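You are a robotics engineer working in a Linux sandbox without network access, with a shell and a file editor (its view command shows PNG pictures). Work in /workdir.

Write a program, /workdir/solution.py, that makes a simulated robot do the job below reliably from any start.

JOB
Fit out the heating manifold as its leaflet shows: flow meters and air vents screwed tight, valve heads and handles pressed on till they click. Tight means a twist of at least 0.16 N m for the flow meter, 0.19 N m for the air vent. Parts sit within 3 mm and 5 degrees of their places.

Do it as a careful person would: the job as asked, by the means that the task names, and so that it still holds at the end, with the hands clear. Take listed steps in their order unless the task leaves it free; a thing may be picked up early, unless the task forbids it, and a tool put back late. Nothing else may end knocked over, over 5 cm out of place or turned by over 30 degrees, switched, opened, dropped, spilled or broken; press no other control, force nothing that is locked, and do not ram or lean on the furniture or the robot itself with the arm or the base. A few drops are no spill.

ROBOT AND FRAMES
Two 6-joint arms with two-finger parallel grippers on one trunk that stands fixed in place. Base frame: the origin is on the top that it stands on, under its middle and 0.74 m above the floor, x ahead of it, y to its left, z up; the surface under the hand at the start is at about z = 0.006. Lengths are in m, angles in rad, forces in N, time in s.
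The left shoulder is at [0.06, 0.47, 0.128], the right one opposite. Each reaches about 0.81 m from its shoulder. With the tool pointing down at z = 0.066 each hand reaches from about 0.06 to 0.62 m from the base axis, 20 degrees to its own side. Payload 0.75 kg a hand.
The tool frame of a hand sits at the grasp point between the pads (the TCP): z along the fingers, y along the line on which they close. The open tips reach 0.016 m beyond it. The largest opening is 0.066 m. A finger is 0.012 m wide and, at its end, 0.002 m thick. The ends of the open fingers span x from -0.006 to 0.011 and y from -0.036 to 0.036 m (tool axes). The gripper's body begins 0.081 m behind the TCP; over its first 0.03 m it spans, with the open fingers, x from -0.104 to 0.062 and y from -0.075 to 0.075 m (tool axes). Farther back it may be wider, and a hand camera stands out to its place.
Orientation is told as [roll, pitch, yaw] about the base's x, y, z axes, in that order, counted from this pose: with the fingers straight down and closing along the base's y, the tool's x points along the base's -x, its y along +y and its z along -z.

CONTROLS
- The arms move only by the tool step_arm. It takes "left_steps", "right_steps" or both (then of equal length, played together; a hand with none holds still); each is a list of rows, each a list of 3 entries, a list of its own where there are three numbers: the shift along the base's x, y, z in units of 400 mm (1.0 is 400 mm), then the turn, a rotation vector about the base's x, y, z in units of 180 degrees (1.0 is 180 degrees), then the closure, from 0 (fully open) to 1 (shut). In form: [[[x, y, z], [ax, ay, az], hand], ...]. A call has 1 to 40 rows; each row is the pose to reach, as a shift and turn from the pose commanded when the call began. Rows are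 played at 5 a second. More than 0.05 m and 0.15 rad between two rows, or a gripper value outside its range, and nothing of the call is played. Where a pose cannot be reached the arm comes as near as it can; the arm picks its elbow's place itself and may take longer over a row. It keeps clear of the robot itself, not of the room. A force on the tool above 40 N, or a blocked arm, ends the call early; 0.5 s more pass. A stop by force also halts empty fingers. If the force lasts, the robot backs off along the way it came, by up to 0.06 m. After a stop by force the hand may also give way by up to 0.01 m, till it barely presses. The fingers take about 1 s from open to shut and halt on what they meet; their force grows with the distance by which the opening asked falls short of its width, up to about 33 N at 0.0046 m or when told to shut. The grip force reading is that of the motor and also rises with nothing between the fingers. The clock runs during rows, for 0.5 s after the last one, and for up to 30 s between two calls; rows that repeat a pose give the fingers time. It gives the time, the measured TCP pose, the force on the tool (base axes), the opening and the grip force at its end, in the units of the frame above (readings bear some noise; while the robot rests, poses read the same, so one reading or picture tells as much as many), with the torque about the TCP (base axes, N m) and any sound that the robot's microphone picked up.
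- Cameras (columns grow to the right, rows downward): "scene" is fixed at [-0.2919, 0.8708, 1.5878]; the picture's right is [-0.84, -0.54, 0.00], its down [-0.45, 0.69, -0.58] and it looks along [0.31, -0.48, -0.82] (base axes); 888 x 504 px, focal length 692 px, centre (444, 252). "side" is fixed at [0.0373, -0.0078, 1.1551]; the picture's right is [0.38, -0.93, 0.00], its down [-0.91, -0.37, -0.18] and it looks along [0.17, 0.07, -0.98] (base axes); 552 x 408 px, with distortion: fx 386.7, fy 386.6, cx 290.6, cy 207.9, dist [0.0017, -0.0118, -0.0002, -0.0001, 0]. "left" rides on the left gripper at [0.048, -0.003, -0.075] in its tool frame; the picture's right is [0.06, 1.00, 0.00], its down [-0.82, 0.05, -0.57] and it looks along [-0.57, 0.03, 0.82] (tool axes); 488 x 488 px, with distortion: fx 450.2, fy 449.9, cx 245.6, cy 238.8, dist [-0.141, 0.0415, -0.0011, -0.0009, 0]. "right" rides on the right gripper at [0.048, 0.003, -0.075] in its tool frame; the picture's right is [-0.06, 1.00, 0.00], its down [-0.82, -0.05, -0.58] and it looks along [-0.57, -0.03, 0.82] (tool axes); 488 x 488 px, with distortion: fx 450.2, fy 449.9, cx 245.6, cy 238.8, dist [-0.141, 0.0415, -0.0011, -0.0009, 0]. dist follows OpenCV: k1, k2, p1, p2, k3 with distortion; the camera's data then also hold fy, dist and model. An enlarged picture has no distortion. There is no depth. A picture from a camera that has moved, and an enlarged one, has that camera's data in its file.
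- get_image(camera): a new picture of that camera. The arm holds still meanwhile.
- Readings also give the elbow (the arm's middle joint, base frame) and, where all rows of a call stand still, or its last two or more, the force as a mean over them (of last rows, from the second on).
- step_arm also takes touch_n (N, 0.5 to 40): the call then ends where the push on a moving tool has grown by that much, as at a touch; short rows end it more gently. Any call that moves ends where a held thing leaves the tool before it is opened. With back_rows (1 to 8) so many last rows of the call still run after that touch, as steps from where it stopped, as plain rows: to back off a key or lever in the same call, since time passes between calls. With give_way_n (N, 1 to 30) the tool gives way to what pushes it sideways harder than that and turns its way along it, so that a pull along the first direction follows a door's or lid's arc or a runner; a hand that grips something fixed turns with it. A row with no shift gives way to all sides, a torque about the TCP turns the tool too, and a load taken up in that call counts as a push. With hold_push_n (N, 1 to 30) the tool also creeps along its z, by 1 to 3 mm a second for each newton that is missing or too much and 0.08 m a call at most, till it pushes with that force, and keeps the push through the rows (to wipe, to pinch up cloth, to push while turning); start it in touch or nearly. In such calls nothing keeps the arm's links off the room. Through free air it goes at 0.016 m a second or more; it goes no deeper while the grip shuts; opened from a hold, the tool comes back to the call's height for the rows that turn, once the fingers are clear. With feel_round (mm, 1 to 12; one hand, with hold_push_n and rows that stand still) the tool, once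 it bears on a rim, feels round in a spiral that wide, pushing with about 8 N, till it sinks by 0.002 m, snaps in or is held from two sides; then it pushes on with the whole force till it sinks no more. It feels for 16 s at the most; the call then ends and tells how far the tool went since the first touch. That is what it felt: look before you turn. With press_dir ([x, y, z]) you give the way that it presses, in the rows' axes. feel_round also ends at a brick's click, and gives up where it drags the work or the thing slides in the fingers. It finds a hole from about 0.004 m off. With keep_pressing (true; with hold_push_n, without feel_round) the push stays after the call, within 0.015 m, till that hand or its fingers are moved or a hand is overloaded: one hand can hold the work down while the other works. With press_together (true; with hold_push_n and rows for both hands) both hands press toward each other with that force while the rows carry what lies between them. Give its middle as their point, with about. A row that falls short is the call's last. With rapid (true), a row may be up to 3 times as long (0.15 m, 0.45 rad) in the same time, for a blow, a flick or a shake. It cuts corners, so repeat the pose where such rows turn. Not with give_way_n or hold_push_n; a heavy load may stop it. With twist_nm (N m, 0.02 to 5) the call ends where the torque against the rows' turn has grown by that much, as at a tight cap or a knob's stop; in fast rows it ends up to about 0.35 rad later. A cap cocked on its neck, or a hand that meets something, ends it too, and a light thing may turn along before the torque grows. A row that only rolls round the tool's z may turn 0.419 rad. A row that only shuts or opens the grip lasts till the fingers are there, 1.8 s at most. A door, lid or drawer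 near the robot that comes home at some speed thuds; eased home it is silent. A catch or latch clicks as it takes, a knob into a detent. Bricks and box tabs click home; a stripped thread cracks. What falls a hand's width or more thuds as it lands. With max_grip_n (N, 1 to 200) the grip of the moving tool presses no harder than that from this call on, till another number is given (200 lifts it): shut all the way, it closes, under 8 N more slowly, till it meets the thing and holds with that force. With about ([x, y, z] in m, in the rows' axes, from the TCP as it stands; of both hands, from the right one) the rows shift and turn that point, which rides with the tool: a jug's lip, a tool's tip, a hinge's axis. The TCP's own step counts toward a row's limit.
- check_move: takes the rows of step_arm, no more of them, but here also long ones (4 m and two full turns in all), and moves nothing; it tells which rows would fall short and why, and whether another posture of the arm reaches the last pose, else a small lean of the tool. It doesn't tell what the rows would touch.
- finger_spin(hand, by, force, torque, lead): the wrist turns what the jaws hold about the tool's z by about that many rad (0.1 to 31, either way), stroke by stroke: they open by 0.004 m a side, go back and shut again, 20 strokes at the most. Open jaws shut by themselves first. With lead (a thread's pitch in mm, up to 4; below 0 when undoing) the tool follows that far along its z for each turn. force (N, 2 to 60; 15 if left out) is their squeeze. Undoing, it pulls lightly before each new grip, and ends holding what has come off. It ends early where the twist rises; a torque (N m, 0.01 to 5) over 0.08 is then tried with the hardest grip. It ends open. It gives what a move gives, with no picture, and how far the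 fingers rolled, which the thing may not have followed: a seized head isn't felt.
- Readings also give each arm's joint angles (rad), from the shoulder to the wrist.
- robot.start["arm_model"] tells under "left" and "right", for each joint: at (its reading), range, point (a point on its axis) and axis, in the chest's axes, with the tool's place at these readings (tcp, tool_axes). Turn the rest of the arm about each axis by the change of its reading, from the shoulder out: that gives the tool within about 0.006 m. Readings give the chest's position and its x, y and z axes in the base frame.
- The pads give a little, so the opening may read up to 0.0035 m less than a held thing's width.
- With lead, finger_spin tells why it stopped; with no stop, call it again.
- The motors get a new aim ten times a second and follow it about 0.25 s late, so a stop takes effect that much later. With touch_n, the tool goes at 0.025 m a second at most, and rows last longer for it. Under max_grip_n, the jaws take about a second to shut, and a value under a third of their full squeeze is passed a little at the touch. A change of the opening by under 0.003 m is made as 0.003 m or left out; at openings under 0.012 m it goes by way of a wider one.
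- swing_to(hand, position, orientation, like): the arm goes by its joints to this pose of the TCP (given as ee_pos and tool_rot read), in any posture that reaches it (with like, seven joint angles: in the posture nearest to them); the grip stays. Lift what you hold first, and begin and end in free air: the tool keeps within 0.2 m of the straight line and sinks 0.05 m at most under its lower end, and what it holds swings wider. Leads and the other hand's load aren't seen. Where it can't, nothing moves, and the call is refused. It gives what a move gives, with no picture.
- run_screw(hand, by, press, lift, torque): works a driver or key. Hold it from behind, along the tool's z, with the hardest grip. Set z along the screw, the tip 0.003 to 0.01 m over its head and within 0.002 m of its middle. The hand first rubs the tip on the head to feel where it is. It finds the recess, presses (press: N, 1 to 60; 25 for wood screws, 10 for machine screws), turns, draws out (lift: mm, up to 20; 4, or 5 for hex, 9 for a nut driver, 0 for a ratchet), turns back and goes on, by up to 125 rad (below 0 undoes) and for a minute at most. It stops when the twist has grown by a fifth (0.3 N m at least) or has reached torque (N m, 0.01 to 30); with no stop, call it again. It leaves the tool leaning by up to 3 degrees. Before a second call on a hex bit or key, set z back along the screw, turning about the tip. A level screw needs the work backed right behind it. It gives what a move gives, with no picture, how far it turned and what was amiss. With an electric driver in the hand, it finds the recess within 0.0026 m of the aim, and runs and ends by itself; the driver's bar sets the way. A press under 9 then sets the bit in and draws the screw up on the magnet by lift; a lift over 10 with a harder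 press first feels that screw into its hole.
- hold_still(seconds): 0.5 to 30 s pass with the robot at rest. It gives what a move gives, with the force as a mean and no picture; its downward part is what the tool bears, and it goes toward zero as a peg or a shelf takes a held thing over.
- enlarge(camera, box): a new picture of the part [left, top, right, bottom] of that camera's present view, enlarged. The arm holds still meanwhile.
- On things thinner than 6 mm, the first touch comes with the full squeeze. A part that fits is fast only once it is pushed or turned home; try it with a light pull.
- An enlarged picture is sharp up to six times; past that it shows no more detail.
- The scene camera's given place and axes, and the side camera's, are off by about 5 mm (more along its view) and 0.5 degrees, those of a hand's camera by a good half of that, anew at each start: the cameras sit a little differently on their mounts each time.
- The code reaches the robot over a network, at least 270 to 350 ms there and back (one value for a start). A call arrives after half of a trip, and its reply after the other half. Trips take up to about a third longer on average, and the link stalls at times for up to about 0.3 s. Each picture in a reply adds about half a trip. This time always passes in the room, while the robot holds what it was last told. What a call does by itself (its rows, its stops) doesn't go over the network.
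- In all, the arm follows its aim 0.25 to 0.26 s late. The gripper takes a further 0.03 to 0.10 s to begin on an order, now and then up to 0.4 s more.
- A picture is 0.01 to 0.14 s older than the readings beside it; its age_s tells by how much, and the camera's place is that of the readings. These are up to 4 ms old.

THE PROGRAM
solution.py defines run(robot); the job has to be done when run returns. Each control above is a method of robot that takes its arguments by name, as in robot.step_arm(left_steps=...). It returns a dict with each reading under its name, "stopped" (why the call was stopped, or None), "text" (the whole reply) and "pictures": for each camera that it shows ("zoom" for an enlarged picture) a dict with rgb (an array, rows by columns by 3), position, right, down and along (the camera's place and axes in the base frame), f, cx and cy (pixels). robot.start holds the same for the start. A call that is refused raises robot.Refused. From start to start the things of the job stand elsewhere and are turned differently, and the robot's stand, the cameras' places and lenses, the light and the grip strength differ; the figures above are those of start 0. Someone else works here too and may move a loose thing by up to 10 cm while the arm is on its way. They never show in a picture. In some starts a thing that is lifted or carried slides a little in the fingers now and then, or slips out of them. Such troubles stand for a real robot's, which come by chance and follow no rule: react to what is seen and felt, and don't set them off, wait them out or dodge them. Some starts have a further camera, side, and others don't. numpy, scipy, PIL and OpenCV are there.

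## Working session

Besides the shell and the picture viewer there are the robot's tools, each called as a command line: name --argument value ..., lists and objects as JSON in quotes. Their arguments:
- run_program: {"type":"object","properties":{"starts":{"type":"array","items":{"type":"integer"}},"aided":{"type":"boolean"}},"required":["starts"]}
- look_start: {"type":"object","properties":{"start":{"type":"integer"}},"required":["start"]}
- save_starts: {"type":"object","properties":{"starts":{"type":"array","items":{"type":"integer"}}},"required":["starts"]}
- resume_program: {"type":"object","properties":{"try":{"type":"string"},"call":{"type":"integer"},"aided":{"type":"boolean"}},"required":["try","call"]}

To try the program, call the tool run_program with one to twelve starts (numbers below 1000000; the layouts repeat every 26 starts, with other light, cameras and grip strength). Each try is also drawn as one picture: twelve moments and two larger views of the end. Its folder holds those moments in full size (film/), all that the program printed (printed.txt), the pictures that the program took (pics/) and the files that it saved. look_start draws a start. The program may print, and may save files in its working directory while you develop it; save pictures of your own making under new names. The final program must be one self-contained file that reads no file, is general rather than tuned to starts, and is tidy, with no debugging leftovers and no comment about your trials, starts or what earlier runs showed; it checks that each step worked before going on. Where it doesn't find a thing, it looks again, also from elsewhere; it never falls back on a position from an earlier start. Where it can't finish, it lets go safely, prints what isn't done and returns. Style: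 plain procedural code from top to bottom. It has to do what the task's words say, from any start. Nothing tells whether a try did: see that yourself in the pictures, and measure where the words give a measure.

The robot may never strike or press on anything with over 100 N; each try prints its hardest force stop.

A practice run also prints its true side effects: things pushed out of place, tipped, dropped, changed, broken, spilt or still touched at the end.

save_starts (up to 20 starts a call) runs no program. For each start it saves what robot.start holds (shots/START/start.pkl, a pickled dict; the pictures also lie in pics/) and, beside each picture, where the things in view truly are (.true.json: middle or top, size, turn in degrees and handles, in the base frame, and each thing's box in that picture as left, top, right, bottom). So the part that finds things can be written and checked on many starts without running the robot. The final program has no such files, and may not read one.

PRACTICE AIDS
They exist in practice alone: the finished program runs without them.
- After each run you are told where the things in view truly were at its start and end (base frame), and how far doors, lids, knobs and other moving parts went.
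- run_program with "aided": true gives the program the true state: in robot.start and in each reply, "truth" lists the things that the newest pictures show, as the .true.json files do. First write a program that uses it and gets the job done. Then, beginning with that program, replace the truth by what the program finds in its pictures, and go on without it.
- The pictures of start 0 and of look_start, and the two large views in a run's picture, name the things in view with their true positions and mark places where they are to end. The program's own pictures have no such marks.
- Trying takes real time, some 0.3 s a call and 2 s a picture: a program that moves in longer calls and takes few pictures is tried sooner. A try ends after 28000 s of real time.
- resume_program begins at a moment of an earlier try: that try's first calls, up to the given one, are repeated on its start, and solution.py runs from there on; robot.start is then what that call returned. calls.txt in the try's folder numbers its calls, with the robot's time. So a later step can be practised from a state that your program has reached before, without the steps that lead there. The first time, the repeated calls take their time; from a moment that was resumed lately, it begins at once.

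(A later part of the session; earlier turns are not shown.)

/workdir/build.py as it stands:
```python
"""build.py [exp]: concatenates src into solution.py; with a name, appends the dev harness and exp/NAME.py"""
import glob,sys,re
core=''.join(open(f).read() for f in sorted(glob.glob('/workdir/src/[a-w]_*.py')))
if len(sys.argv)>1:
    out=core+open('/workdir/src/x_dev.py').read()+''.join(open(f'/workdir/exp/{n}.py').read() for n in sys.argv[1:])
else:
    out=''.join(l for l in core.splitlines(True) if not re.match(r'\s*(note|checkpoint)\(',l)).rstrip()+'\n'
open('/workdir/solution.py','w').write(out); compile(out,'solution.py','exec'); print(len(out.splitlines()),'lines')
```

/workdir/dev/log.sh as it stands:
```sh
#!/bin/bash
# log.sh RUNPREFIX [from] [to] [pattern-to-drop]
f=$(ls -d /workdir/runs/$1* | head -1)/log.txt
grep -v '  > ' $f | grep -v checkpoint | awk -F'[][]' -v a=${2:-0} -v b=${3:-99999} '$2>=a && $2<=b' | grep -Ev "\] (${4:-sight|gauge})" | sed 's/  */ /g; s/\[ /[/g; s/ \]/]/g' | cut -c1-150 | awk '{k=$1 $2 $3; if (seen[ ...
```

```bash
cd /workdir && dev/log.sh 072 0 200 | grep -E "choose|pinch|close|check|lay by|laid|SEAT" | cut -c1-150
```

```text
[94] choose valve head [-256. 217. 28.] [0. 0.01 -1.] left 0.04 [2.618 0. 0.002 0.002] pick 1.83 seat -9 total 1.84 9
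[99] close 0.63 281 -0.52 20.7 [-0.9 0.1 0.] [-0.7 0.3 -0.]
[99] check 1 valve head verdict True (overruled)
[103] choose valve head [-256. 217. 27.] [-0. 0. -1.] left 0.04 [2.618 0. 0.002 0.002] pick 1.84 seat -9 total 1.84 9
[107] close 0.57 279 -0.59 20.7 [-0.2 -0.4 0.7] [-0.1 0.2 0.]
[107] check 2 valve head verdict True (overruled)
[111] choose valve head [-256. 217. 27.] [0.01 0.01 -1.] left 0.04 [2.094 1. 0.003 0.002] pick 1.75 seat -9 total 1.58 9
[116] close 0.66 271 -1.55 23.3 [-0.2 -0. 1.3] [-0.7 -0.3 -0.]
[116] check 3 valve head verdict True (overruled)
[121] choose valve head [-256. 217. 27.] [-0. 0. -1.] left 0.04 [2.094 1. 0.003 0.002] pick 1.76 seat -9 total 1.6 9
[126] close 0.72 274 -1.56 23.5 [-0.2 0.2 1.1] [0. -0.2 -0.]
[126] check 4 valve head verdict True (overruled)
[131] choose valve head [-256. 217. 27.] [-0. 0. -1.] left 0.04 [2.618 0. 0.002 0.002] pick 1.84 seat -9 total 1.34 9
[135] close 0.61 282 -0.5 21.1 [-0.4 -0.2 0.7] [0.3 -0.2 -0.]
[135] check 5 valve head verdict True (overruled)
[139] choose valve head [-256. 216. 27.] [-0. 0.01 -1.] left 0.04 [2.094 1. 0.003 0.002] pick 1.76 seat -9 total 1.09 9
[144] close 0.69 276 -1.5 23.5 [-0.1 0.6 0.8] [-0.5 -0.6 -0.]
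[144] check 6 valve head verdict True 
[157] lay by [-180. -80. 20.] [-0. -1. 0.] 5.03
[166] laid [0.7 1.2 0.2]
[168] choose valve head [-179. -79. 20.] [-0.01 -1. 0.] right 0.04 [0.524 1. 0.003 0.002] pick 1.8 seat 1.99 total 3.79 42
[173] close 0.7 299 0.33 18.2 [-5.1 4. 0.5] [0.6 -0. -2.]
[173] check 7 valve head verdict True 
```

```bash
cd /workdir && df -h /workdir | tail -1 && du -sh runs/060_start5016 && python3 build.py && cp solution.py tmp/final_d.py && python3 build.py full
```

```text
/dev/vda        252G   23G   59G  29% /
218M	runs/060_start5016
2106 lines
2216 lines
```

run_program --starts '[6024,6025,6026,6027,6028,6029,6030,6031,6032,6033,6034,6035]'

```text
start 6024: the program ran to its end; ended at 2878 s after 1457 calls; force stops 0; side effects: none; picture: runs/073_start6024/film.png
truly, at the start (base frame, m): flow meter middle [0.114, -0.329, 0.013], turned 152.0 degrees; flow meter middle [0.104, -0.202, 0.013], turned 38.0 degrees; flow meter middle [0.189, -0.101, 0.013], turned 66.0 degrees; flow meter middle [0.25, -0.067, 0.013], turned -163.0 degrees; air vent middle [0.128, -0.076, 0.016], turned 92.0 degrees; air vent middle [0.555, -0.228, 0.017], turned -2.0 degrees; valve head middle [0.246, 0.077, 0.02], turned 81.0 degrees; valve head middle [0.216, 0.426, 0.02], turned 94.0 degrees; valve head middle [0.306, 0.387, 0.02], turned -13.0 degrees; valve head middle [0.195, 0.214, 0.02], turned 130.0 degrees; valve handle middle [0.287, 0.3, 0.008], turned 48.0 degrees; valve handle middle [0.193, 0.282, 0.008], turned -11.0 degrees; manifold leaflet middle [0.551, 0.087, 0.133], turned -87.0 degrees
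truly, at the end (base frame, m): flow meter middle [0.39, 0.12, 0.123], turned -99.0 degrees; flow meter middle [0.39, -0.03, 0.123], turned -92.0 degrees; flow meter middle [0.39, 0.07, 0.123], turned 174.0 degrees; flow meter middle [0.39, 0.02, 0.123], turned 141.0 degrees; air vent middle [0.3, -0.09, 0.098], turned -42.0 degrees; air vent middle [0.39, -0.09, 0.132], turned 135.0 degrees; valve head middle [0.3, 0.12, 0.107], turned 56.0 degrees; valve head middle [0.3, 0.07, 0.107], turned 88.0 degrees; valve head middle [0.3, -0.03, 0.107], turned -91.0 degrees; valve head middle [0.3, 0.02, 0.107], turned -121.0 degrees; valve handle middle [0.39, 0.18, 0.126], turned -90.0 degrees; valve handle middle [0.3, 0.18, 0.092], turned -90.0 degrees; cable grommet middle [0.21, -0.53, 0.023], turned -90.0 degrees; cable grommet middle [0.21, -0.59, 0.023], turned -90.0 degrees; consumer unit cover middle [0.355, -0.48, 0.013], turned -90.0 degrees; cable grommet middle [0.21, -0.65, 0.023], turned -90.0 degrees
One flow meter is tight at 0.28 N m.
One flow meter is tight at 0.29 N m.
One flow meter is tight at 0.27 N m.
One flow meter is tight at 0.32 N m.
One air vent is tight at 0.31 N m.
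One air vent is tight at 0.31 N m.
One valve head clicked home.
One valve head clicked home.
One valve head clicked home.
One valve head clicked home.
One red handle clicked home.
One blue handle clicked home.

start 6025: the program ran to its end; ended at 2467 s after 1245 calls; force stops 0; side effects: none; picture: runs/073_start6025/film.png
truly, at the start (base frame, m): flow meter middle [0.295, -0.381, 0.013], turned -21.0 degrees; flow meter middle [0.155, -0.101, 0.013], turned 87.0 degrees; flow meter middle [0.229, -0.349, 0.013], turned -6.0 degrees; flow meter middle [0.363, -0.365, 0.013], turned -55.0 degrees; air vent middle [0.471, -0.317, 0.017], turned -18.0 degrees; air vent middle [0.208, -0.235, 0.017], turned 123.0 degrees; valve head middle [0.207, 0.251, 0.02], turned -164.0 degrees; valve head middle [0.2, 0.022, 0.02], turned -31.0 degrees; valve head middle [0.395, 0.327, 0.02], turned 32.0 degrees; valve head middle [0.42, 0.23, 0.02], turned -89.0 degrees; valve handle middle [0.158, 0.171, 0.008], turned 1.0 degrees; valve handle middle [0.215, 0.331, 0.008], turned 15.0 degrees; manifold leaflet middle [0.613, 0.018, 0.133], turned -93.0 degrees; consumer unit cover middle [0.355, -0.53, 0.013], turned -90.0 degrees
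truly, at the end (base frame, m): flow meter middle [0.39, 0.02, 0.123], turned 46.0 degrees; flow meter middle [0.39, -0.03, 0.123], turned 54.0 degrees; flow meter middle [0.39, 0.07, 0.123], turned 74.0 degrees; flow meter middle [0.39, -0.08, 0.123], turned -45.0 degrees; air vent middle [0.39, -0.14, 0.132], turned -29.0 degrees; air vent middle [0.3, -0.14, 0.098], turned -34.0 degrees; valve head middle [0.3, -0.08, 0.107], turned 88.0 degrees; valve head middle [0.3, 0.07, 0.107], turned 112.0 degrees; valve head middle [0.3, -0.03, 0.107], turned 91.0 degrees; valve head middle [0.3, 0.02, 0.107], turned 100.0 degrees; valve handle middle [0.39, 0.13, 0.126], turned 90.0 degrees; valve handle middle [0.3, 0.13, 0.092], turned 89.0 degrees; cable grommet middle [0.21, -0.58, 0.023], turned -90.0 degrees; consumer unit cover middle [0.355, -0.53, 0.013], turned -90.0 degrees; cable grommet middle [0.21, -0.64, 0.023], turned -90.0 degrees; cable grommet middle [0.21, -0.7, 0.023], turned -90.0 degrees
One flow meter is tight at 0.27 N m.
One flow meter is tight at 0.26 N m.
One flow meter is tight at 0.26 N m.
One flow meter is tight at 0.27 N m.
One air vent is tight at 0.31 N m.
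One air vent is tight at 0.33 N m.
One valve head clicked home.
One valve head clicked home.
One valve head clicked home.
One valve head clicked home.
One red handle clicked home.
One blue handle clicked home.

start 6026: the program ran to its end; ended at 2988 s after 1552 calls; force stops 0; side effects: none; picture: runs/073_start6026/film.png
truly, at the start (base frame, m): flow meter middle [0.246, 0.039, 0.013], turned -69.0 degrees; flow meter middle [0.179, -0.328, 0.013], turned 164.0 degrees; flow meter middle [0.162, -0.066, 0.013], turned 3.0 degrees; flow meter middle [0.205, -0.142, 0.013], turned 117.0 degrees; air vent middle [0.224, -0.053, 0.017], turned -45.0 degrees; air vent middle [0.443, -0.117, 0.016], turned -9.0 degrees; valve head middle [0.174, 0.244, 0.02], turned -12.0 degrees; valve head middle [0.552, 0.253, 0.02], turned -170.0 degrees; valve head middle [0.103, 0.015, 0.02], turned -75.0 degrees; valve head middle [0.322, 0.26, 0.02], turned 93.0 degrees; valve handle middle [0.46, 0.216, 0.008], turned 164.0 degrees; valve handle middle [0.462, 0.116, 0.008], turned 120.0 degrees; consumer unit cover middle [0.355, -0.53, 0.013], turned -90.0 degrees; cable grommet middle [0.21, -0.58, 0.023], turned -90.0 degrees; cable grommet middle [0.21, -0.64, 0.023], turned -90.0 degrees; cable grommet middle [0.21, -0.7, 0.023], turned -90.0 degrees
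truly, at the end (base frame, m): flow meter middle [0.39, -0.03, 0.123], turned 43.0 degrees; flow meter middle [0.39, 0.07, 0.123], turned -61.0 degrees; flow meter middle [0.39, -0.08, 0.123], turned -80.0 degrees; flow meter middle [0.39, 0.02, 0.123], turned -88.0 degrees; air vent middle [0.3, -0.14, 0.098], turned 47.0 degrees; air vent middle [0.39, -0.14, 0.132], turned -11.0 degrees; valve head middle [0.3, 0.02, 0.107], turned 81.0 degrees; valve head middle [0.3, -0.03, 0.107], turned 103.0 degrees; valve head middle [0.3, -0.08, 0.107], turned -137.0 degrees; valve head middle [0.3, 0.07, 0.107], turned 110.0 degrees; valve handle middle [0.39, 0.13, 0.126], turned -90.0 degrees; valve handle middle [0.3, 0.13, 0.092], turned -90.0 degrees; cable grommet middle [0.21, -0.58, 0.023], turned -90.0 degrees; consumer unit cover middle [0.355, -0.53, 0.013], turned -90.0 degrees; cable grommet middle [0.21, -0.64, 0.023], turned -90.0 degrees; cable grommet middle [0.21, -0.7, 0.023], turned -90.0 degrees
One flow meter is tight at 0.27 N m.
One flow meter is tight at 0.31 N m.
One flow meter is tight at 0.31 N m.
One flow meter is tight at 0.29 N m.
One air vent is tight at 0.31 N m.
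One air vent is tight at 0.30 N m.
One valve head clicked home.
One valve head clicked home.
One valve head clicked home.
One valve head clicked home.
One red handle clicked home.
One blue handle clicked home.

start 6027: the program ran to its end; ended at 2462 s after 1295 calls; force stops 0; side effects: none; picture: runs/073_start6027/film.png
truly, at the start (base frame, m): flow meter middle [0.161, -0.261, 0.013], turned -37.0 degrees; flow meter middle [0.098, -0.055, 0.013], turned -32.0 degrees; flow meter middle [0.136, -0.16, 0.013], turned -70.0 degrees; flow meter middle [0.222, -0.242, 0.013], turned 87.0 degrees; air vent middle [0.443, -0.304, 0.016], turned 11.0 degrees; air vent middle [0.228, -0.043, 0.016], turned -162.0 degrees; valve head middle [0.251, 0.321, 0.02], turned -46.0 degrees; valve head middle [0.378, 0.299, 0.02], turned 9.0 degrees; valve head middle [0.18, 0.191, 0.02], turned 119.0 degrees; valve head middle [0.236, 0.411, 0.02], turned -125.0 degrees; valve handle middle [0.418, 0.415, 0.008], turned -35.0 degrees; valve handle middle [0.204, 0.095, 0.008], turned 164.0 degrees; manifold leaflet middle [0.535, 0.113, 0.133], turned -89.0 degrees; consumer unit cover middle [0.355, -0.48, 0.013], turned -90.0 degrees; cover screw middle [0.215, -0.445, 0.016], turned -90.0 degrees; cable grommet middle [0.21, -0.53, 0.023], turned -90.0 degrees
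truly, at the end (base frame, m): flow meter middle [0.39, 0.07, 0.123], turned -72.0 degrees; flow meter middle [0.39, 0.12, 0.123], turned -114.0 degrees; flow meter middle [0.39, 0.02, 0.123], turned 79.0 degrees; flow meter middle [0.39, -0.03, 0.123], turned -78.0 degrees; air vent middle [0.39, -0.09, 0.132], turned -25.0 degrees; air vent middle [0.3, -0.09, 0.098], turned -76.0 degrees; valve head middle [0.3, -0.03, 0.107], turned -90.0 degrees; valve head middle [0.3, 0.02, 0.107], turned 77.0 degrees; valve head middle [0.3, 0.07, 0.107], turned 70.0 degrees; valve head middle [0.3, 0.121, 0.107], turned 68.0 degrees; valve handle middle [0.39, 0.18, 0.126], turned 90.0 degrees; valve handle middle [0.3, 0.18, 0.092], turned 89.0 degrees; cable grommet middle [0.21, -0.53, 0.023], turned -90.0 degrees; cable grommet middle [0.21, -0.59, 0.023], turned -90.0 degrees; consumer unit cover middle [0.355, -0.48, 0.013], turned -90.0 degrees; cable grommet middle [0.21, -0.65, 0.023], turned -90.0 degrees
One flow meter is tight at 0.30 N m.
One flow meter is tight at 0.28 N m.
One flow meter is tight at 0.31 N m.
One flow meter is tight at 0.28 N m.
One air vent is tight at 0.35 N m.
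One air vent is tight at 0.37 N m.
One valve head clicked home.
One valve head clicked home.
One valve head clicked home.
One valve head clicked home.
One red handle clicked home.
One blue handle clicked home.

start 6028: the program ran to its end; ended at 2884 s after 1447 calls; force stops 0; side effects: none; picture: runs/073_start6028/film.png
truly, at the start (base frame, m): flow meter middle [0.151, -0.09, 0.013], turned -9.0 degrees; flow meter middle [0.51, -0.25, 0.013], turned 57.0 degrees; flow meter middle [0.416, -0.374, 0.013], turned 105.0 degrees; flow meter middle [0.504, -0.314, 0.013], turned 142.0 degrees; air vent middle [0.238, -0.167, 0.016], turned 128.0 degrees; air vent middle [0.49, -0.099, 0.016], turned -15.0 degrees; valve head middle [0.188, 0.046, 0.02], turned -13.0 degrees; valve head middle [0.348, 0.363, 0.02], turned -56.0 degrees; valve head middle [0.167, 0.264, 0.02], turned -72.0 degrees; valve head middle [0.173, 0.125, 0.02], turned 108.0 degrees; valve handle middle [0.108, 0.355, 0.008], turned -178.0 degrees; valve handle middle [0.384, 0.239, 0.008], turned -85.0 degrees; manifold leaflet middle [0.601, 0.021, 0.133], turned -89.0 degrees
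truly, at the end (base frame, m): flow meter middle [0.39, -0.08, 0.123], turned -41.0 degrees; flow meter middle [0.39, 0.07, 0.123], turned 105.0 degrees; flow meter middle [0.39, -0.03, 0.123], turned -97.0 degrees; flow meter middle [0.39, 0.02, 0.123], turned -106.0 degrees; air vent middle [0.3, -0.14, 0.098], turned -61.0 degrees; air vent middle [0.39, -0.14, 0.132], turned 171.0 degrees; valve head middle [0.3, -0.029, 0.107], turned 80.0 degrees; valve head middle [0.3, 0.02, 0.107], turned 84.0 degrees; valve head middle [0.3, -0.079, 0.107], turned -84.0 degrees; valve head middle [0.3, 0.07, 0.107], turned 58.0 degrees; valve handle middle [0.39, 0.13, 0.126], turned -89.0 degrees; valve handle middle [0.3, 0.13, 0.092], turned -90.0 degrees; consumer unit cover middle [0.355, -0.53, 0.013], turned -90.0 degrees; cable grommet middle [0.21, -0.58, 0.023], turned -90.0 degrees; cable grommet middle [0.21, -0.64, 0.023], turned -90.0 degrees; cable grommet middle [0.21, -0.7, 0.023], turned -90.0 degrees
One flow meter is tight at 0.27 N m.
One flow meter is tight at 0.28 N m.
One flow meter is tight at 0.27 N m.
One flow meter is tight at 0.30 N m.
One air vent is tight at 0.31 N m.
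One air vent is tight at 0.31 N m.
One valve head clicked home.
One valve head clicked home.
One valve head clicked home.
One valve head clicked home.
One red handle clicked home.
One blue handle clicked home.

start 6029: the program ran to its end; ended at 2677 s after 1386 calls; force stops 0; side effects: none; picture: runs/073_start6029/film.png
truly, at the start (base frame, m): flow meter middle [0.413, -0.089, 0.015], turned -113.0 degrees; flow meter middle [0.088, -0.138, 0.013], turned 29.0 degrees; flow meter middle [0.23, 0.164, 0.013], turned 99.0 degrees; flow meter middle [0.213, -0.123, 0.013], turned 49.0 degrees; air vent middle [0.459, -0.032, 0.017], turned -7.0 degrees; air vent middle [0.472, 0.055, 0.017], turned -164.0 degrees; valve head middle [0.288, 0.435, 0.02], turned 43.0 degrees; valve head middle [0.186, 0.065, 0.02], turned 69.0 degrees; valve head middle [0.363, 0.36, 0.02], turned 8.0 degrees; valve head middle [0.47, 0.382, 0.02], turned -116.0 degrees; valve handle middle [0.078, 0.26, 0.008], turned 41.0 degrees; valve handle middle [0.202, 0.224, 0.008], turned 6.0 degrees; manifold leaflet middle [0.617, 0.118, 0.133], turned -89.0 degrees
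truly, at the end (base frame, m): flow meter middle [0.39, 0.07, 0.123], turned -100.0 degrees; flow meter middle [0.39, 0.12, 0.123], turned -108.0 degrees; flow meter middle [0.39, 0.17, 0.123], turned 173.0 degrees; flow meter middle [0.39, 0.02, 0.123], turned -21.0 degrees; air vent middle [0.3, -0.04, 0.098], turned -50.0 degrees; air vent middle [0.39, -0.04, 0.132], turned 162.0 degrees; valve head middle [0.3, 0.12, 0.107], turned -97.0 degrees; valve head middle [0.3, 0.07, 0.107], turned -69.0 degrees; valve head middle [0.3, 0.02, 0.107], turned -179.0 degrees; valve head middle [0.3, 0.17, 0.107], turned -91.0 degrees; valve handle middle [0.39, 0.23, 0.126], turned 90.0 degrees; valve handle middle [0.3, 0.23, 0.092], turned -90.0 degrees; cable grommet middle [0.21, -0.54, 0.023], turned -90.0 degrees; cable grommet middle [0.21, -0.6, 0.023], turned -90.0 degrees; cable grommet middle [0.21, -0.48, 0.023], turned -90.0 degrees; consumer unit cover middle [0.355, -0.43, 0.013], turned -90.0 degrees
One flow meter is tight at 0.28 N m.
One flow meter is tight at 0.30 N m.
One flow meter is tight at 0.29 N m.
One flow meter is tight at 0.27 N m.
One air vent is tight at 0.36 N m.
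One air vent is tight at 0.31 N m.
One valve head clicked home.
One valve head clicked home.
One valve head clicked home.
The valve head slipped out of the fingers; looking for it.
One valve head clicked home.
The red handle slipped out of the fingers; looking for it.
One red handle clicked home.
One blue handle clicked home.

start 6030: the program ran to its end; ended at 2726 s after 1380 calls; force stops 0; side effects: none; picture: runs/073_start6030/film.png
truly, at the start (base frame, m): flow meter middle [0.469, -0.189, 0.013], turned 173.0 degrees; flow meter middle [0.209, -0.016, 0.013], turned 36.0 degrees; flow meter middle [0.208, -0.297, 0.013], turned -114.0 degrees; flow meter middle [0.351, -0.355, 0.013], turned 153.0 degrees; air vent middle [0.192, -0.216, 0.017], turned -74.0 degrees; air vent middle [0.462, 0.011, 0.016], turned 62.0 degrees; valve head middle [0.084, 0.274, 0.02], turned -115.0 degrees; valve head middle [0.353, 0.239, 0.02], turned 163.0 degrees; valve head middle [0.498, 0.289, 0.02], turned 95.0 degrees; valve head middle [0.254, 0.263, 0.02], turned 157.0 degrees; valve handle middle [0.094, 0.162, 0.008], turned 121.0 degrees; valve handle middle [0.439, 0.366, 0.008], turned -17.0 degrees; manifold leaflet middle [0.62, -0.005, 0.133], turned -91.0 degrees; consumer unit cover middle [0.355, -0.53, 0.013], turned -90.0 degrees
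truly, at the end (base frame, m): flow meter middle [0.39, -0.08, 0.123], turned -34.0 degrees; flow meter middle [0.39, -0.03, 0.123], turned -130.0 degrees; flow meter middle [0.39, 0.07, 0.123], turned 140.0 degrees; flow meter middle [0.39, 0.02, 0.123], turned -157.0 degrees; air vent middle [0.39, -0.14, 0.132], turned -34.0 degrees; air vent middle [0.3, -0.14, 0.098], turned -24.0 degrees; valve head middle [0.3, -0.079, 0.107], turned -129.0 degrees; valve head middle [0.3, -0.03, 0.107], turned 102.0 degrees; valve head middle [0.3, 0.07, 0.107], turned 59.0 degrees; valve head middle [0.3, 0.02, 0.107], turned 110.0 degrees; valve handle middle [0.39, 0.13, 0.126], turned 90.0 degrees; valve handle middle [0.3, 0.13, 0.092], turned -90.0 degrees; consumer unit cover middle [0.355, -0.53, 0.013], turned -90.0 degrees; cable grommet middle [0.21, -0.58, 0.023], turned -90.0 degrees; cable grommet middle [0.21, -0.64, 0.023], turned -90.0 degrees; cable grommet middle [0.21, -0.7, 0.023], turned -90.0 degrees
One flow meter is tight at 0.28 N m.
One flow meter is tight at 0.27 N m.
One flow meter is tight at 0.27 N m.
One flow meter is tight at 0.27 N m.
One air vent is tight at 0.34 N m.
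One air vent is tight at 0.31 N m.
One valve head clicked home.
One valve head clicked home.
One valve head clicked home.
One valve head clicked home.
One red handle clicked home.
One blue handle clicked home.

start 6031: the program ran to its end; ended at 2527 s after 1303 calls; force stops 0; side effects: none; picture: runs/073_start6031/film.png
truly, at the start (base frame, m): flow meter middle [0.312, -0.188, 0.013], turned 168.0 degrees; flow meter middle [0.5, -0.311, 0.013], turned -102.0 degrees; flow meter middle [0.153, -0.33, 0.013], turned 70.0 degrees; flow meter middle [0.157, 0.013, 0.013], turned -115.0 degrees; air vent middle [0.08, -0.29, 0.017], turned -175.0 degrees; air vent middle [0.166, -0.221, 0.016], turned 144.0 degrees; valve head middle [0.308, 0.424, 0.02], turned 22.0 degrees; valve head middle [0.229, 0.081, 0.02], turned -99.0 degrees; valve head middle [0.463, 0.081, 0.02], turned 91.0 degrees; valve head middle [0.283, 0.319, 0.02], turned 122.0 degrees; valve handle middle [0.23, 0.214, 0.008], turned 72.0 degrees; valve handle middle [0.484, 0.227, 0.008], turned 10.0 degrees; consumer unit cover middle [0.355, -0.53, 0.013], turned -90.0 degrees; cable grommet middle [0.21, -0.58, 0.023], turned -90.0 degrees; cable grommet middle [0.21, -0.64, 0.023], turned -90.0 degrees; cable grommet middle [0.21, -0.7, 0.023], turned -90.0 degrees
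truly, at the end (base frame, m): flow meter middle [0.39, 0.02, 0.123], turned -45.0 degrees; flow meter middle [0.39, 0.07, 0.123], turned -61.0 degrees; flow meter middle [0.39, -0.03, 0.123], turned -72.0 degrees; flow meter middle [0.39, -0.08, 0.123], turned -79.0 degrees; air vent middle [0.3, -0.14, 0.098], turned -44.0 degrees; air vent middle [0.39, -0.14, 0.132], turned -33.0 degrees; valve head middle [0.3, -0.03, 0.107], turned 110.0 degrees; valve head middle [0.3, -0.08, 0.107], turned -86.0 degrees; valve head middle [0.3, 0.07, 0.107], turned 144.0 degrees; valve head middle [0.3, 0.02, 0.107], turned 134.0 degrees; valve handle middle [0.39, 0.13, 0.126], turned 91.0 degrees; valve handle middle [0.3, 0.13, 0.092], turned 90.0 degrees; cable grommet middle [0.21, -0.58, 0.023], turned -90.0 degrees; consumer unit cover middle [0.355, -0.53, 0.013], turned -90.0 degrees; cable grommet middle [0.21, -0.64, 0.023], turned -90.0 degrees; cover screw middle [0.215, -0.455, 0.016], turned -90.0 degrees
One flow meter is tight at 0.28 N m.
One flow meter is tight at 0.31 N m.
One flow meter is tight at 0.28 N m.
One flow meter is tight at 0.28 N m.
One air vent is tight at 0.38 N m.
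One air vent is tight at 0.33 N m.
The valve head slipped out of the fingers; looking for it.
One valve head clicked home.
One valve head clicked home.
One valve head clicked home.
One valve head clicked home.
One red handle clicked home.
One blue handle clicked home.

start 6032: the program ran to its end; ended at 2493 s after 1256 calls; force stops 1, the hardest at 40 N; side effects: none; picture: runs/073_start6032/film.png
truly, at the start (base frame, m): flow meter middle [0.469, -0.252, 0.013], turned 133.0 degrees; flow meter middle [0.395, -0.192, 0.013], turned -109.0 degrees; flow meter middle [0.238, -0.144, 0.013], turned -133.0 degrees; flow meter middle [0.108, -0.102, 0.013], turned 80.0 degrees; air vent middle [0.285, -0.368, 0.017], turned -30.0 degrees; air vent middle [0.435, -0.311, 0.016], turned -176.0 degrees; valve head middle [0.471, 0.096, 0.02], turned -96.0 degrees; valve head middle [0.342, 0.226, 0.02], turned 71.0 degrees; valve head middle [0.219, 0.135, 0.02], turned 137.0 degrees; valve head middle [0.51, 0.347, 0.02], turned -115.0 degrees; valve handle middle [0.129, 0.156, 0.008], turned 93.0 degrees; valve handle middle [0.248, 0.021, 0.008], turned 103.0 degrees; manifold leaflet middle [0.614, 0.005, 0.133], turned -90.0 degrees
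truly, at the end (base frame, m): flow meter middle [0.39, 0.02, 0.123], turned 179.0 degrees; flow meter middle [0.39, -0.08, 0.123], turned -81.0 degrees; flow meter middle [0.39, 0.07, 0.123], turned 29.0 degrees; flow meter middle [0.39, -0.03, 0.123], turned 59.0 degrees; air vent middle [0.39, -0.14, 0.132], turned -108.0 degrees; air vent middle [0.3, -0.14, 0.098], turned -55.0 degrees; valve head middle [0.3, -0.08, 0.107], turned 80.0 degrees; valve head middle [0.3, 0.07, 0.107], turned 90.0 degrees; valve head middle [0.3, 0.02, 0.107], turned -163.0 degrees; valve head middle [0.3, -0.03, 0.107], turned 120.0 degrees; valve handle middle [0.39, 0.13, 0.126], turned -90.0 degrees; valve handle middle [0.3, 0.13, 0.092], turned -90.0 degrees; consumer unit cover middle [0.355, -0.53, 0.013], turned -90.0 degrees; cable grommet middle [0.21, -0.58, 0.023], turned -90.0 degrees; cable grommet middle [0.21, -0.64, 0.023], turned -90.0 degrees; cable grommet middle [0.21, -0.7, 0.023], turned -90.0 degrees
One flow meter is tight at 0.26 N m.
One flow meter is tight at 0.27 N m.
One flow meter is tight at 0.30 N m.
One flow meter is tight at 0.26 N m.
One air vent is tight at 0.34 N m.
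One air vent is tight at 0.31 N m.
One valve head clicked home.
One valve head clicked home.
One valve head clicked home.
One valve head clicked home.
One red handle clicked home.
One blue handle clicked home.

start 6033: the program ran to its end; ended at 3264 s after 1602 calls; force stops 0; side effects: none; picture: runs/073_start6033/film.png
truly, at the start (base frame, m): flow meter middle [0.177, -0.243, 0.013], turned -125.0 degrees; flow meter middle [0.212, 0.035, 0.013], turned 89.0 degrees; flow meter middle [0.096, 0.04, 0.013], turned -123.0 degrees; flow meter middle [0.314, -0.262, 0.013], turned -125.0 degrees; air vent middle [0.384, -0.089, 0.016], turned -72.0 degrees; air vent middle [0.479, 0.039, 0.017], turned 170.0 degrees; valve head middle [0.156, 0.14, 0.02], turned 83.0 degrees; valve head middle [0.47, 0.206, 0.02], turned -44.0 degrees; valve head middle [0.179, 0.361, 0.02], turned -1.0 degrees; valve head middle [0.338, 0.351, 0.02], turned 167.0 degrees; valve handle middle [0.075, 0.333, 0.008], turned 93.0 degrees; valve handle middle [0.34, 0.421, 0.008], turned 146.0 degrees; manifold leaflet middle [0.614, 0.105, 0.133], turned -90.0 degrees; consumer unit cover middle [0.355, -0.43, 0.013], turned -90.0 degrees
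truly, at the end (base frame, m): flow meter middle [0.39, 0.12, 0.123], turned 90.0 degrees; flow meter middle [0.39, 0.07, 0.123], turned 70.0 degrees; flow meter middle [0.39, 0.17, 0.123], turned 108.0 degrees; flow meter middle [0.39, 0.02, 0.123], turned -75.0 degrees; air vent middle [0.39, -0.04, 0.132], turned -96.0 degrees; air vent middle [0.3, -0.04, 0.098], turned 133.0 degrees; valve head middle [0.3, 0.12, 0.107], turned -70.0 degrees; valve head middle [0.3, 0.021, 0.107], turned 34.0 degrees; valve head middle [0.3, 0.07, 0.107], turned 99.0 degrees; valve head middle [0.3, 0.17, 0.107], turned 82.0 degrees; valve handle middle [0.39, 0.23, 0.126], turned -89.0 degrees; valve handle middle [0.3, 0.23, 0.092], turned 90.0 degrees; cable grommet middle [0.21, -0.54, 0.023], turned -90.0 degrees; cable grommet middle [0.21, -0.6, 0.023], turned -90.0 degrees; cable grommet middle [0.21, -0.48, 0.023], turned -90.0 degrees; consumer unit cover middle [0.355, -0.43, 0.013], turned -90.0 degrees
One flow meter is tight at 0.27 N m.
One flow meter is tight at 0.28 N m.
One flow meter is tight at 0.30 N m.
One flow meter is tight at 0.29 N m.
One air vent is tight at 0.32 N m.
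One air vent is tight at 0.31 N m.
One valve head clicked home.
One valve head clicked home.
One valve head clicked home.
One valve head clicked home.
One red handle clicked home.
One blue handle clicked home.

start 6034: the program ran to its end; ended at 3437 s after 1675 calls; force stops 0; side effects: none; picture: runs/073_start6034/film.png
truly, at the start (base frame, m): flow meter middle [0.275, -0.261, 0.013], turned -49.0 degrees; flow meter middle [0.237, -0.022, 0.013], turned -60.0 degrees; flow meter middle [0.203, 0.129, 0.013], turned 5.0 degrees; flow meter middle [0.464, -0.047, 0.013], turned 62.0 degrees; air vent middle [0.174, -0.066, 0.017], turned 139.0 degrees; air vent middle [0.349, 0.067, 0.029], turned -143.0 degrees; valve head middle [0.357, 0.374, 0.02], turned 12.0 degrees; valve head middle [0.19, 0.275, 0.02], turned 77.0 degrees; valve head middle [0.58, 0.467, 0.02], turned 124.0 degrees; valve head middle [0.259, 0.484, 0.02], turned 47.0 degrees; valve handle middle [0.11, 0.161, 0.008], turned 34.0 degrees; valve handle middle [0.223, 0.38, 0.008], turned 163.0 degrees; manifold leaflet middle [0.614, 0.105, 0.133], turned -90.0 degrees
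truly, at the end (base frame, m): flow meter middle [0.39, 0.07, 0.123], turned -87.0 degrees; flow meter middle [0.39, 0.17, 0.123], turned 78.0 degrees; flow meter middle [0.39, 0.12, 0.123], turned -13.0 degrees; flow meter middle [0.39, 0.02, 0.123], turned -94.0 degrees; air vent middle [0.3, -0.04, 0.098], turned -50.0 degrees; air vent middle [0.39, -0.04, 0.132], turned -168.0 degrees; valve head middle [0.3, 0.02, 0.107], turned 123.0 degrees; valve head middle [0.3, 0.17, 0.107], turned 69.0 degrees; valve head middle [0.3, 0.07, 0.107], turned -100.0 degrees; valve head middle [0.3, 0.12, 0.107], turned 124.0 degrees; valve handle middle [0.39, 0.23, 0.126], turned -90.0 degrees; valve handle middle [0.3, 0.23, 0.092], turned -90.0 degrees; cable grommet middle [0.21, -0.54, 0.023], turned -90.0 degrees; cable grommet middle [0.21, -0.6, 0.023], turned -90.0 degrees; cable grommet middle [0.21, -0.48, 0.023], turned -90.0 degrees; consumer unit cover middle [0.355, -0.43, 0.013], turned -90.0 degrees
The air vent slipped out of the fingers; looking for it.
The air vent slipped out of the fingers; looking for it.
One flow meter is tight at 0.27 N m.
One flow meter is tight at 0.26 N m.
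One flow meter is tight at 0.29 N m.
One flow meter is tight at 0.28 N m.
The air vent slipped out of the fingers; looking for it.
The air vent slipped out of the fingers; looking for it.
One air vent is tight at 0.35 N m.
One air vent is tight at 0.33 N m.
One valve head clicked home.
One valve head clicked home.
One valve head clicked home.
The valve head slipped out of the fingers; looking for it.
The valve head slipped out of the fingers; looking for it.
One valve head clicked home.
One red handle clicked home.
One blue handle clicked home.

start 6035: the program ran to its end; ended at 2785 s after 1436 calls; force stops 0; side effects: none; picture: runs/073_start6035/film.png
truly, at the start (base frame, m): flow meter middle [0.334, -0.086, 0.013], turned -172.0 degrees; flow meter middle [0.198, 0.092, 0.013], turned -133.0 degrees; flow meter middle [0.491, 0.204, 0.013], turned -103.0 degrees; flow meter middle [0.384, -0.279, 0.013], turned -173.0 degrees; air vent middle [0.168, -0.125, 0.017], turned -25.0 degrees; air vent middle [0.476, -0.058, 0.016], turned 49.0 degrees; valve head middle [0.345, 0.437, 0.02], turned 129.0 degrees; valve head middle [0.223, 0.268, 0.02], turned 107.0 degrees; valve head middle [0.206, 0.187, 0.02], turned -158.0 degrees; valve head middle [0.228, 0.367, 0.02], turned -79.0 degrees; valve handle middle [0.155, 0.314, 0.008], turned 112.0 degrees; valve handle middle [0.202, -0.045, 0.008], turned 161.0 degrees; cable grommet middle [0.21, -0.48, 0.023], turned -90.0 degrees; consumer unit cover middle [0.355, -0.43, 0.013], turned -90.0 degrees; cable grommet middle [0.21, -0.54, 0.023], turned -90.0 degrees; cable grommet middle [0.21, -0.6, 0.023], turned -90.0 degrees
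truly, at the end (base frame, m): flow meter middle [0.39, 0.07, 0.123], turned -57.0 degrees; flow meter middle [0.39, 0.02, 0.123], turned -13.0 degrees; flow meter middle [0.39, 0.12, 0.123], turned 62.0 degrees; flow meter middle [0.39, 0.17, 0.123], turned 80.0 degrees; air vent middle [0.39, -0.04, 0.132], turned -38.0 degrees; air vent middle [0.3, -0.04, 0.098], turned -28.0 degrees; valve head middle [0.301, 0.17, 0.107], turned -111.0 degrees; valve head middle [0.3, 0.07, 0.107], turned -131.0 degrees; valve head middle [0.3, 0.02, 0.107], turned -100.0 degrees; valve head middle [0.3, 0.119, 0.107], turned 70.0 degrees; valve handle middle [0.39, 0.23, 0.126], turned -90.0 degrees; valve handle middle [0.3, 0.23, 0.092], turned -89.0 degrees; cable grommet middle [0.21, -0.54, 0.023], turned -90.0 degrees; cable grommet middle [0.21, -0.6, 0.023], turned -90.0 degrees; cable grommet middle [0.21, -0.48, 0.023], turned -90.0 degrees; consumer unit cover middle [0.355, -0.43, 0.013], turned -90.0 degrees
One flow meter is tight at 0.29 N m.
One flow meter is tight at 0.28 N m.
One flow meter is tight at 0.26 N m.
One flow meter is tight at 0.28 N m.
The air vent slipped out of the fingers; looking for it.
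One air vent is tight at 0.33 N m.
One air vent is tight at 0.31 N m.
One valve head clicked home.
One valve head clicked home.
One valve head clicked home.
One valve head clicked home.
One red handle clicked home.
One blue handle clicked home.
```

```bash
cd /workdir && python3 build.py && wc -l solution.py && awk 'length>120' solution.py | wc -l && grep -nE "note\(|open\(|pickle|truth" solution.py | head; cmp solution.py tmp/final_d.py; python3 -m py_compile solution.py && echo ok
```

```text
2106 lines
2106 solution.py
0
ok
```

```bash
cd /workdir && grep -n "passed its limit" runs/073_start6032/log.txt | cut -c1-600; ls runs/073_start6032; cat dev/log.sh; cat dev/raw.sh
```

```text
758:[538]   > step_arm {'left_steps': 3, 'hold_push_n': 5, 'feel_round': 4, 'press_dir': [0.00792401175516219, 0.005838524059345859, -0.9999515596640233]} p=[ 45.4  85.3 127.9] F=[-0.8, 0.3, -0.8] T=[-0.08, 0.02, 0.0] w=0.0244 ff=32.9 STOPPED stopped in row 3 (left hand): the force on the tool passed its limit at 40 N (the readings {'the left tool went since the first touch': [-0.0004, 0.0008, -0.0022]} 
calls.txt
film
film.png
log.txt
pics
printed.txt
solution.py
spy
states
views
#!/bin/bash
# log.sh RUNPREFIX [from] [to] [pattern-to-drop]
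f=$(ls -d /workdir/runs/$1* | head -1)/log.txt
grep -v '  > ' $f | grep -v checkpoint | awk -F'[][]' -v a=${2:-0} -v b=${3:-99999} '$2>=a && $2<=b' | grep -Ev "\] (${4:-sight|gauge})" | sed 's/  */ /g; s/\[ /[/g; s/ \]/]/g' | cut -c1-150 | awk '{k=$1 $2 $3; if (seen[k]++<1 || $2=="found") print}'
#!/bin/bash
f=$(ls -d /workdir/runs/$1* | head -1)/log.txt
grep -v checkpoint $f | awk -F'[][]' -v a=${2:-0} -v b=${3:-99999} '$2>=a && $2<=b' | sed 's/  */ /g; s/\[ /[/g; s/ \]/]/g' | cut -c1-${4:-170} | awk '{k=$1 $2 $3; if (seen[k]++<2) print}'
```

```bash
cd /workdir && dev/raw.sh 073_start6032 528 556 230
```

```text
[528] > step_arm {'left_steps': 7, 'touch_n': 4} p=[48.2 84.1 137.5] F=[0.6, -0.8, 2.0] T=[0.06, 0.05, 0.06] w=0.0244 ff=33.0 
[529] > step_arm {'left_steps': 1} p=[45.9 85.6 133.2] F=[4.4, -3.7, -0.3] T=[-0.01, 0.03, -0.07] w=0.0244 ff=33.0 
[530] > step_arm {'left_steps': 1} p=[45.4 86.1 133.1] F=[1.0, -1.2, -3.2] T=[-0.08, -0.04, -0.01] w=0.0244 ff=33.2 
[531] > step_arm {'left_steps': 1} p=[45.2 86.9 132.8] F=[-0.6, 0.7, -3.8] T=[-0.01, -0.04, 0.07] w=0.0244 ff=32.9 
[532] > step_arm {'left_steps': 1} p=[45.5 86.5 134.6] F=[-0.7, 0.6, -4.8] T=[-0.01, -0.02, 0.04] w=0.0244 ff=33.0 
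[533] > step_arm {'left_steps': 1} p=[45.6 86.3 136.4] F=[-0.8, 0.6, -3.6] T=[-0.01, -0.07, 0.08] w=0.0244 ff=32.8 
[533] above [0.4 0.9 8.2]
[534] > step_arm {'left_steps': 2} p=[46.9 85.3 137.9] F=[0.9, -0.9, -0.3] T=[-0.01, 0.02, -0.1] w=0.0244 ff=33.7 
[535] > step_arm {'left_steps': 9, 'touch_n': 4} p=[46.2 84.5 130.6] F=[1.1, 0.2, 2.2] T=[0.01, 0.03, -0.04] w=0.0244 ff=32.9 
[535] touch [0.9 -1. 2.6]
[536] > hold_still {'seconds': 0.5} p=[46. 84.6 130.2] F=[1.0, 0.6, 2.0] T=[0.0, -0.02, -0.06] w=0.0244 ff=32.6 
[537] > get_image {'camera': 'left'} {'taken': ''} pic 60
[537] in hand 0.69 401 d [0. 0.1 -0.2] [-0. -0.1 -0.1] at [45.7 74.3 131.3] [-0.8 0.5]
[538] > step_arm {'left_steps': 3, 'hold_push_n': 5, 'feel_round': 4, 'press_dir': [0.00792401175516219, 0.005838524059345859, -0.9999515596640233]} p=[45.4 85.3 127.9] F=[-0.8, 0.3, -0.8] T=[-0.08, 0.02, 0.0] w=0.0244 ff=32.9 STO
[539] > swing_to {'hand': 'left'} p=[45.4 85.3 127.9] F=[-2.4, 0.9, -1.5] T=[-0.01, -0.03, 0.11] w=0.0244 ff=32.7 
[539] felt [0. -0. 0.1]
[540] > hold_still {'seconds': 0.5} p=[45.7 84.8 128.8] F=[-4.1, 3.0, -1.3] T=[0.07, -0.04, 0.08] w=0.0244 ff=32.4 
[541] > get_image {'camera': 'left'} {'taken': ''} pic 61
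[541] in hand 0.66 384 d [-0.2 -0.1 -0.4] [-0.2 -0.8 -0.5] at [45.4 75. 130.1] [-0.1 0.4]
[541] rests [0.4 -0. 1.1] [-0.1 0.4]
[542] > step_arm {'left_steps': 1} p=[45.7 84.8 129.] F=[1.3, -1.3, 0.6] T=[0.01, 0.04, 0.02] w=0.0364 ff=0.1 
[543] > step_arm {'left_steps': 8} p=[48.5 119. 147.1] F=[3.7, -2.2, -2.3] T=[-0.03, -0.02, 0.07] w=0.0364 ff=0.0 
[544] > step_arm {'left_steps': 18} p=[49. 77.5 180.7] F=[0.9, -0.6, 2.2] T=[-0.07, 0.0, -0.05] w=0.0364 ff=0.0 
[545] > step_arm {'left_steps': 1} p=[48.8 78.3 179.5] F=[1.8, -0.8, 1.7] T=[-0.02, -0.01, -0.07] w=0.0414 ff=0.1 
[546] > hold_still {'seconds': 0.5} p=[48.6 78.3 179.1] F=[0.5, -0.4, 1.4] T=[-0.05, 0.01, -0.06] w=0.0414 ff=0.1 
[547] > get_image {'camera': 'left'} {'taken': ''} pic 62
[547] on seat 0.78 314 [0.4 0.2 5.3] [-0.3 0. -0.]
[547] screw left 2.0 [0.9 0.6 0.99 -0.03 1.54 2.65]
[548] > step_arm {'left_steps': 1} p=[47.6 79.1 176.3] F=[-3.6, 5.1, -1.5] T=[-0.08, -0.01, -0.04] w=0.0334 ff=0.1 
[549] > step_arm {'left_steps': 1} p=[46.8 77.6 177.1] F=[-4.8, 5.9, -2.0] T=[0.03, -0.03, -0.02] w=0.0334 ff=0.1 
[550] > step_arm {'left_steps': 1} p=[46.5 76.6 177.1] F=[-0.9, 1.1, 0.3] T=[0.09, 0.0, 0.1] w=0.0334 ff=0.1 
[551] > step_arm {'left_steps': 7} p=[46.5 75.5 148.9] F=[4.4, -5.8, 1.7] T=[0.06, 0.0, -0.04] w=0.0334 ff=0.1 
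[552] > step_arm {'left_steps': 1} p=[44.4 75.3 150.6] F=[3.4, -3.6, 0.2] T=[-0.05, 0.01, -0.04] w=0.0334 ff=0.1 
[553] > step_arm {'left_steps': 8} p=[44.9 74.5 138.8] F=[6.3, -7.6, 1.0] T=[0.02, 0.07, 0.02] w=0.0334 ff=0.1 
[554] > step_arm {'left_steps': 1, 'max_grip_n': 14} p=[44.8 74.6 138.8] F=[6.3, -6.6, 0.4] T=[0.04, 0.09, 0.08] w=0.0248 ff=12.1 
[555] > step_arm {'left_steps': 1} p=[44.7 74.7 138.8] F=[6.9, -8.2, 5.3] T=[0.1, 0.05, 0.07] w=0.0248 ff=12.4 
[556] > step_arm {'left_steps': 3} p=[44.9 74.9 138.7] F=[5.9, -4.4, 2.3] T=[0.02, 0.05, 0.09] w=0.0248 ff=12.7 
[556] twist 0.8 0.089 0.0 False [44.9 74.9 138.7] 0.0248
```

```bash
cd /workdir && dev/log.sh 073_start6034 | grep -iE "slip|lost|drop|fell|gone" | head -30; cat runs/073_start6034/printed.txt | head -30
```

```text
[87] lost []
[256] lost []
[752] lost []
[777] lost []
[1404] lost []
[1423] lost []
The air vent slipped out of the fingers; looking for it.
The air vent slipped out of the fingers; looking for it.
One flow meter is tight at 0.27 N m.
One flow meter is tight at 0.26 N m.
One flow meter is tight at 0.29 N m.
One flow meter is tight at 0.28 N m.
The air vent slipped out of the fingers; looking for it.
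The air vent slipped out of the fingers; looking for it.
One air vent is tight at 0.35 N m.
One air vent is tight at 0.33 N m.
One valve head clicked home.
One valve head clicked home.
One valve head clicked home.
The valve head slipped out of the fingers; looking for it.
The valve head slipped out of the fingers; looking for it.
One valve head clicked home.
One red handle clicked home.
One blue handle clicked home.
```

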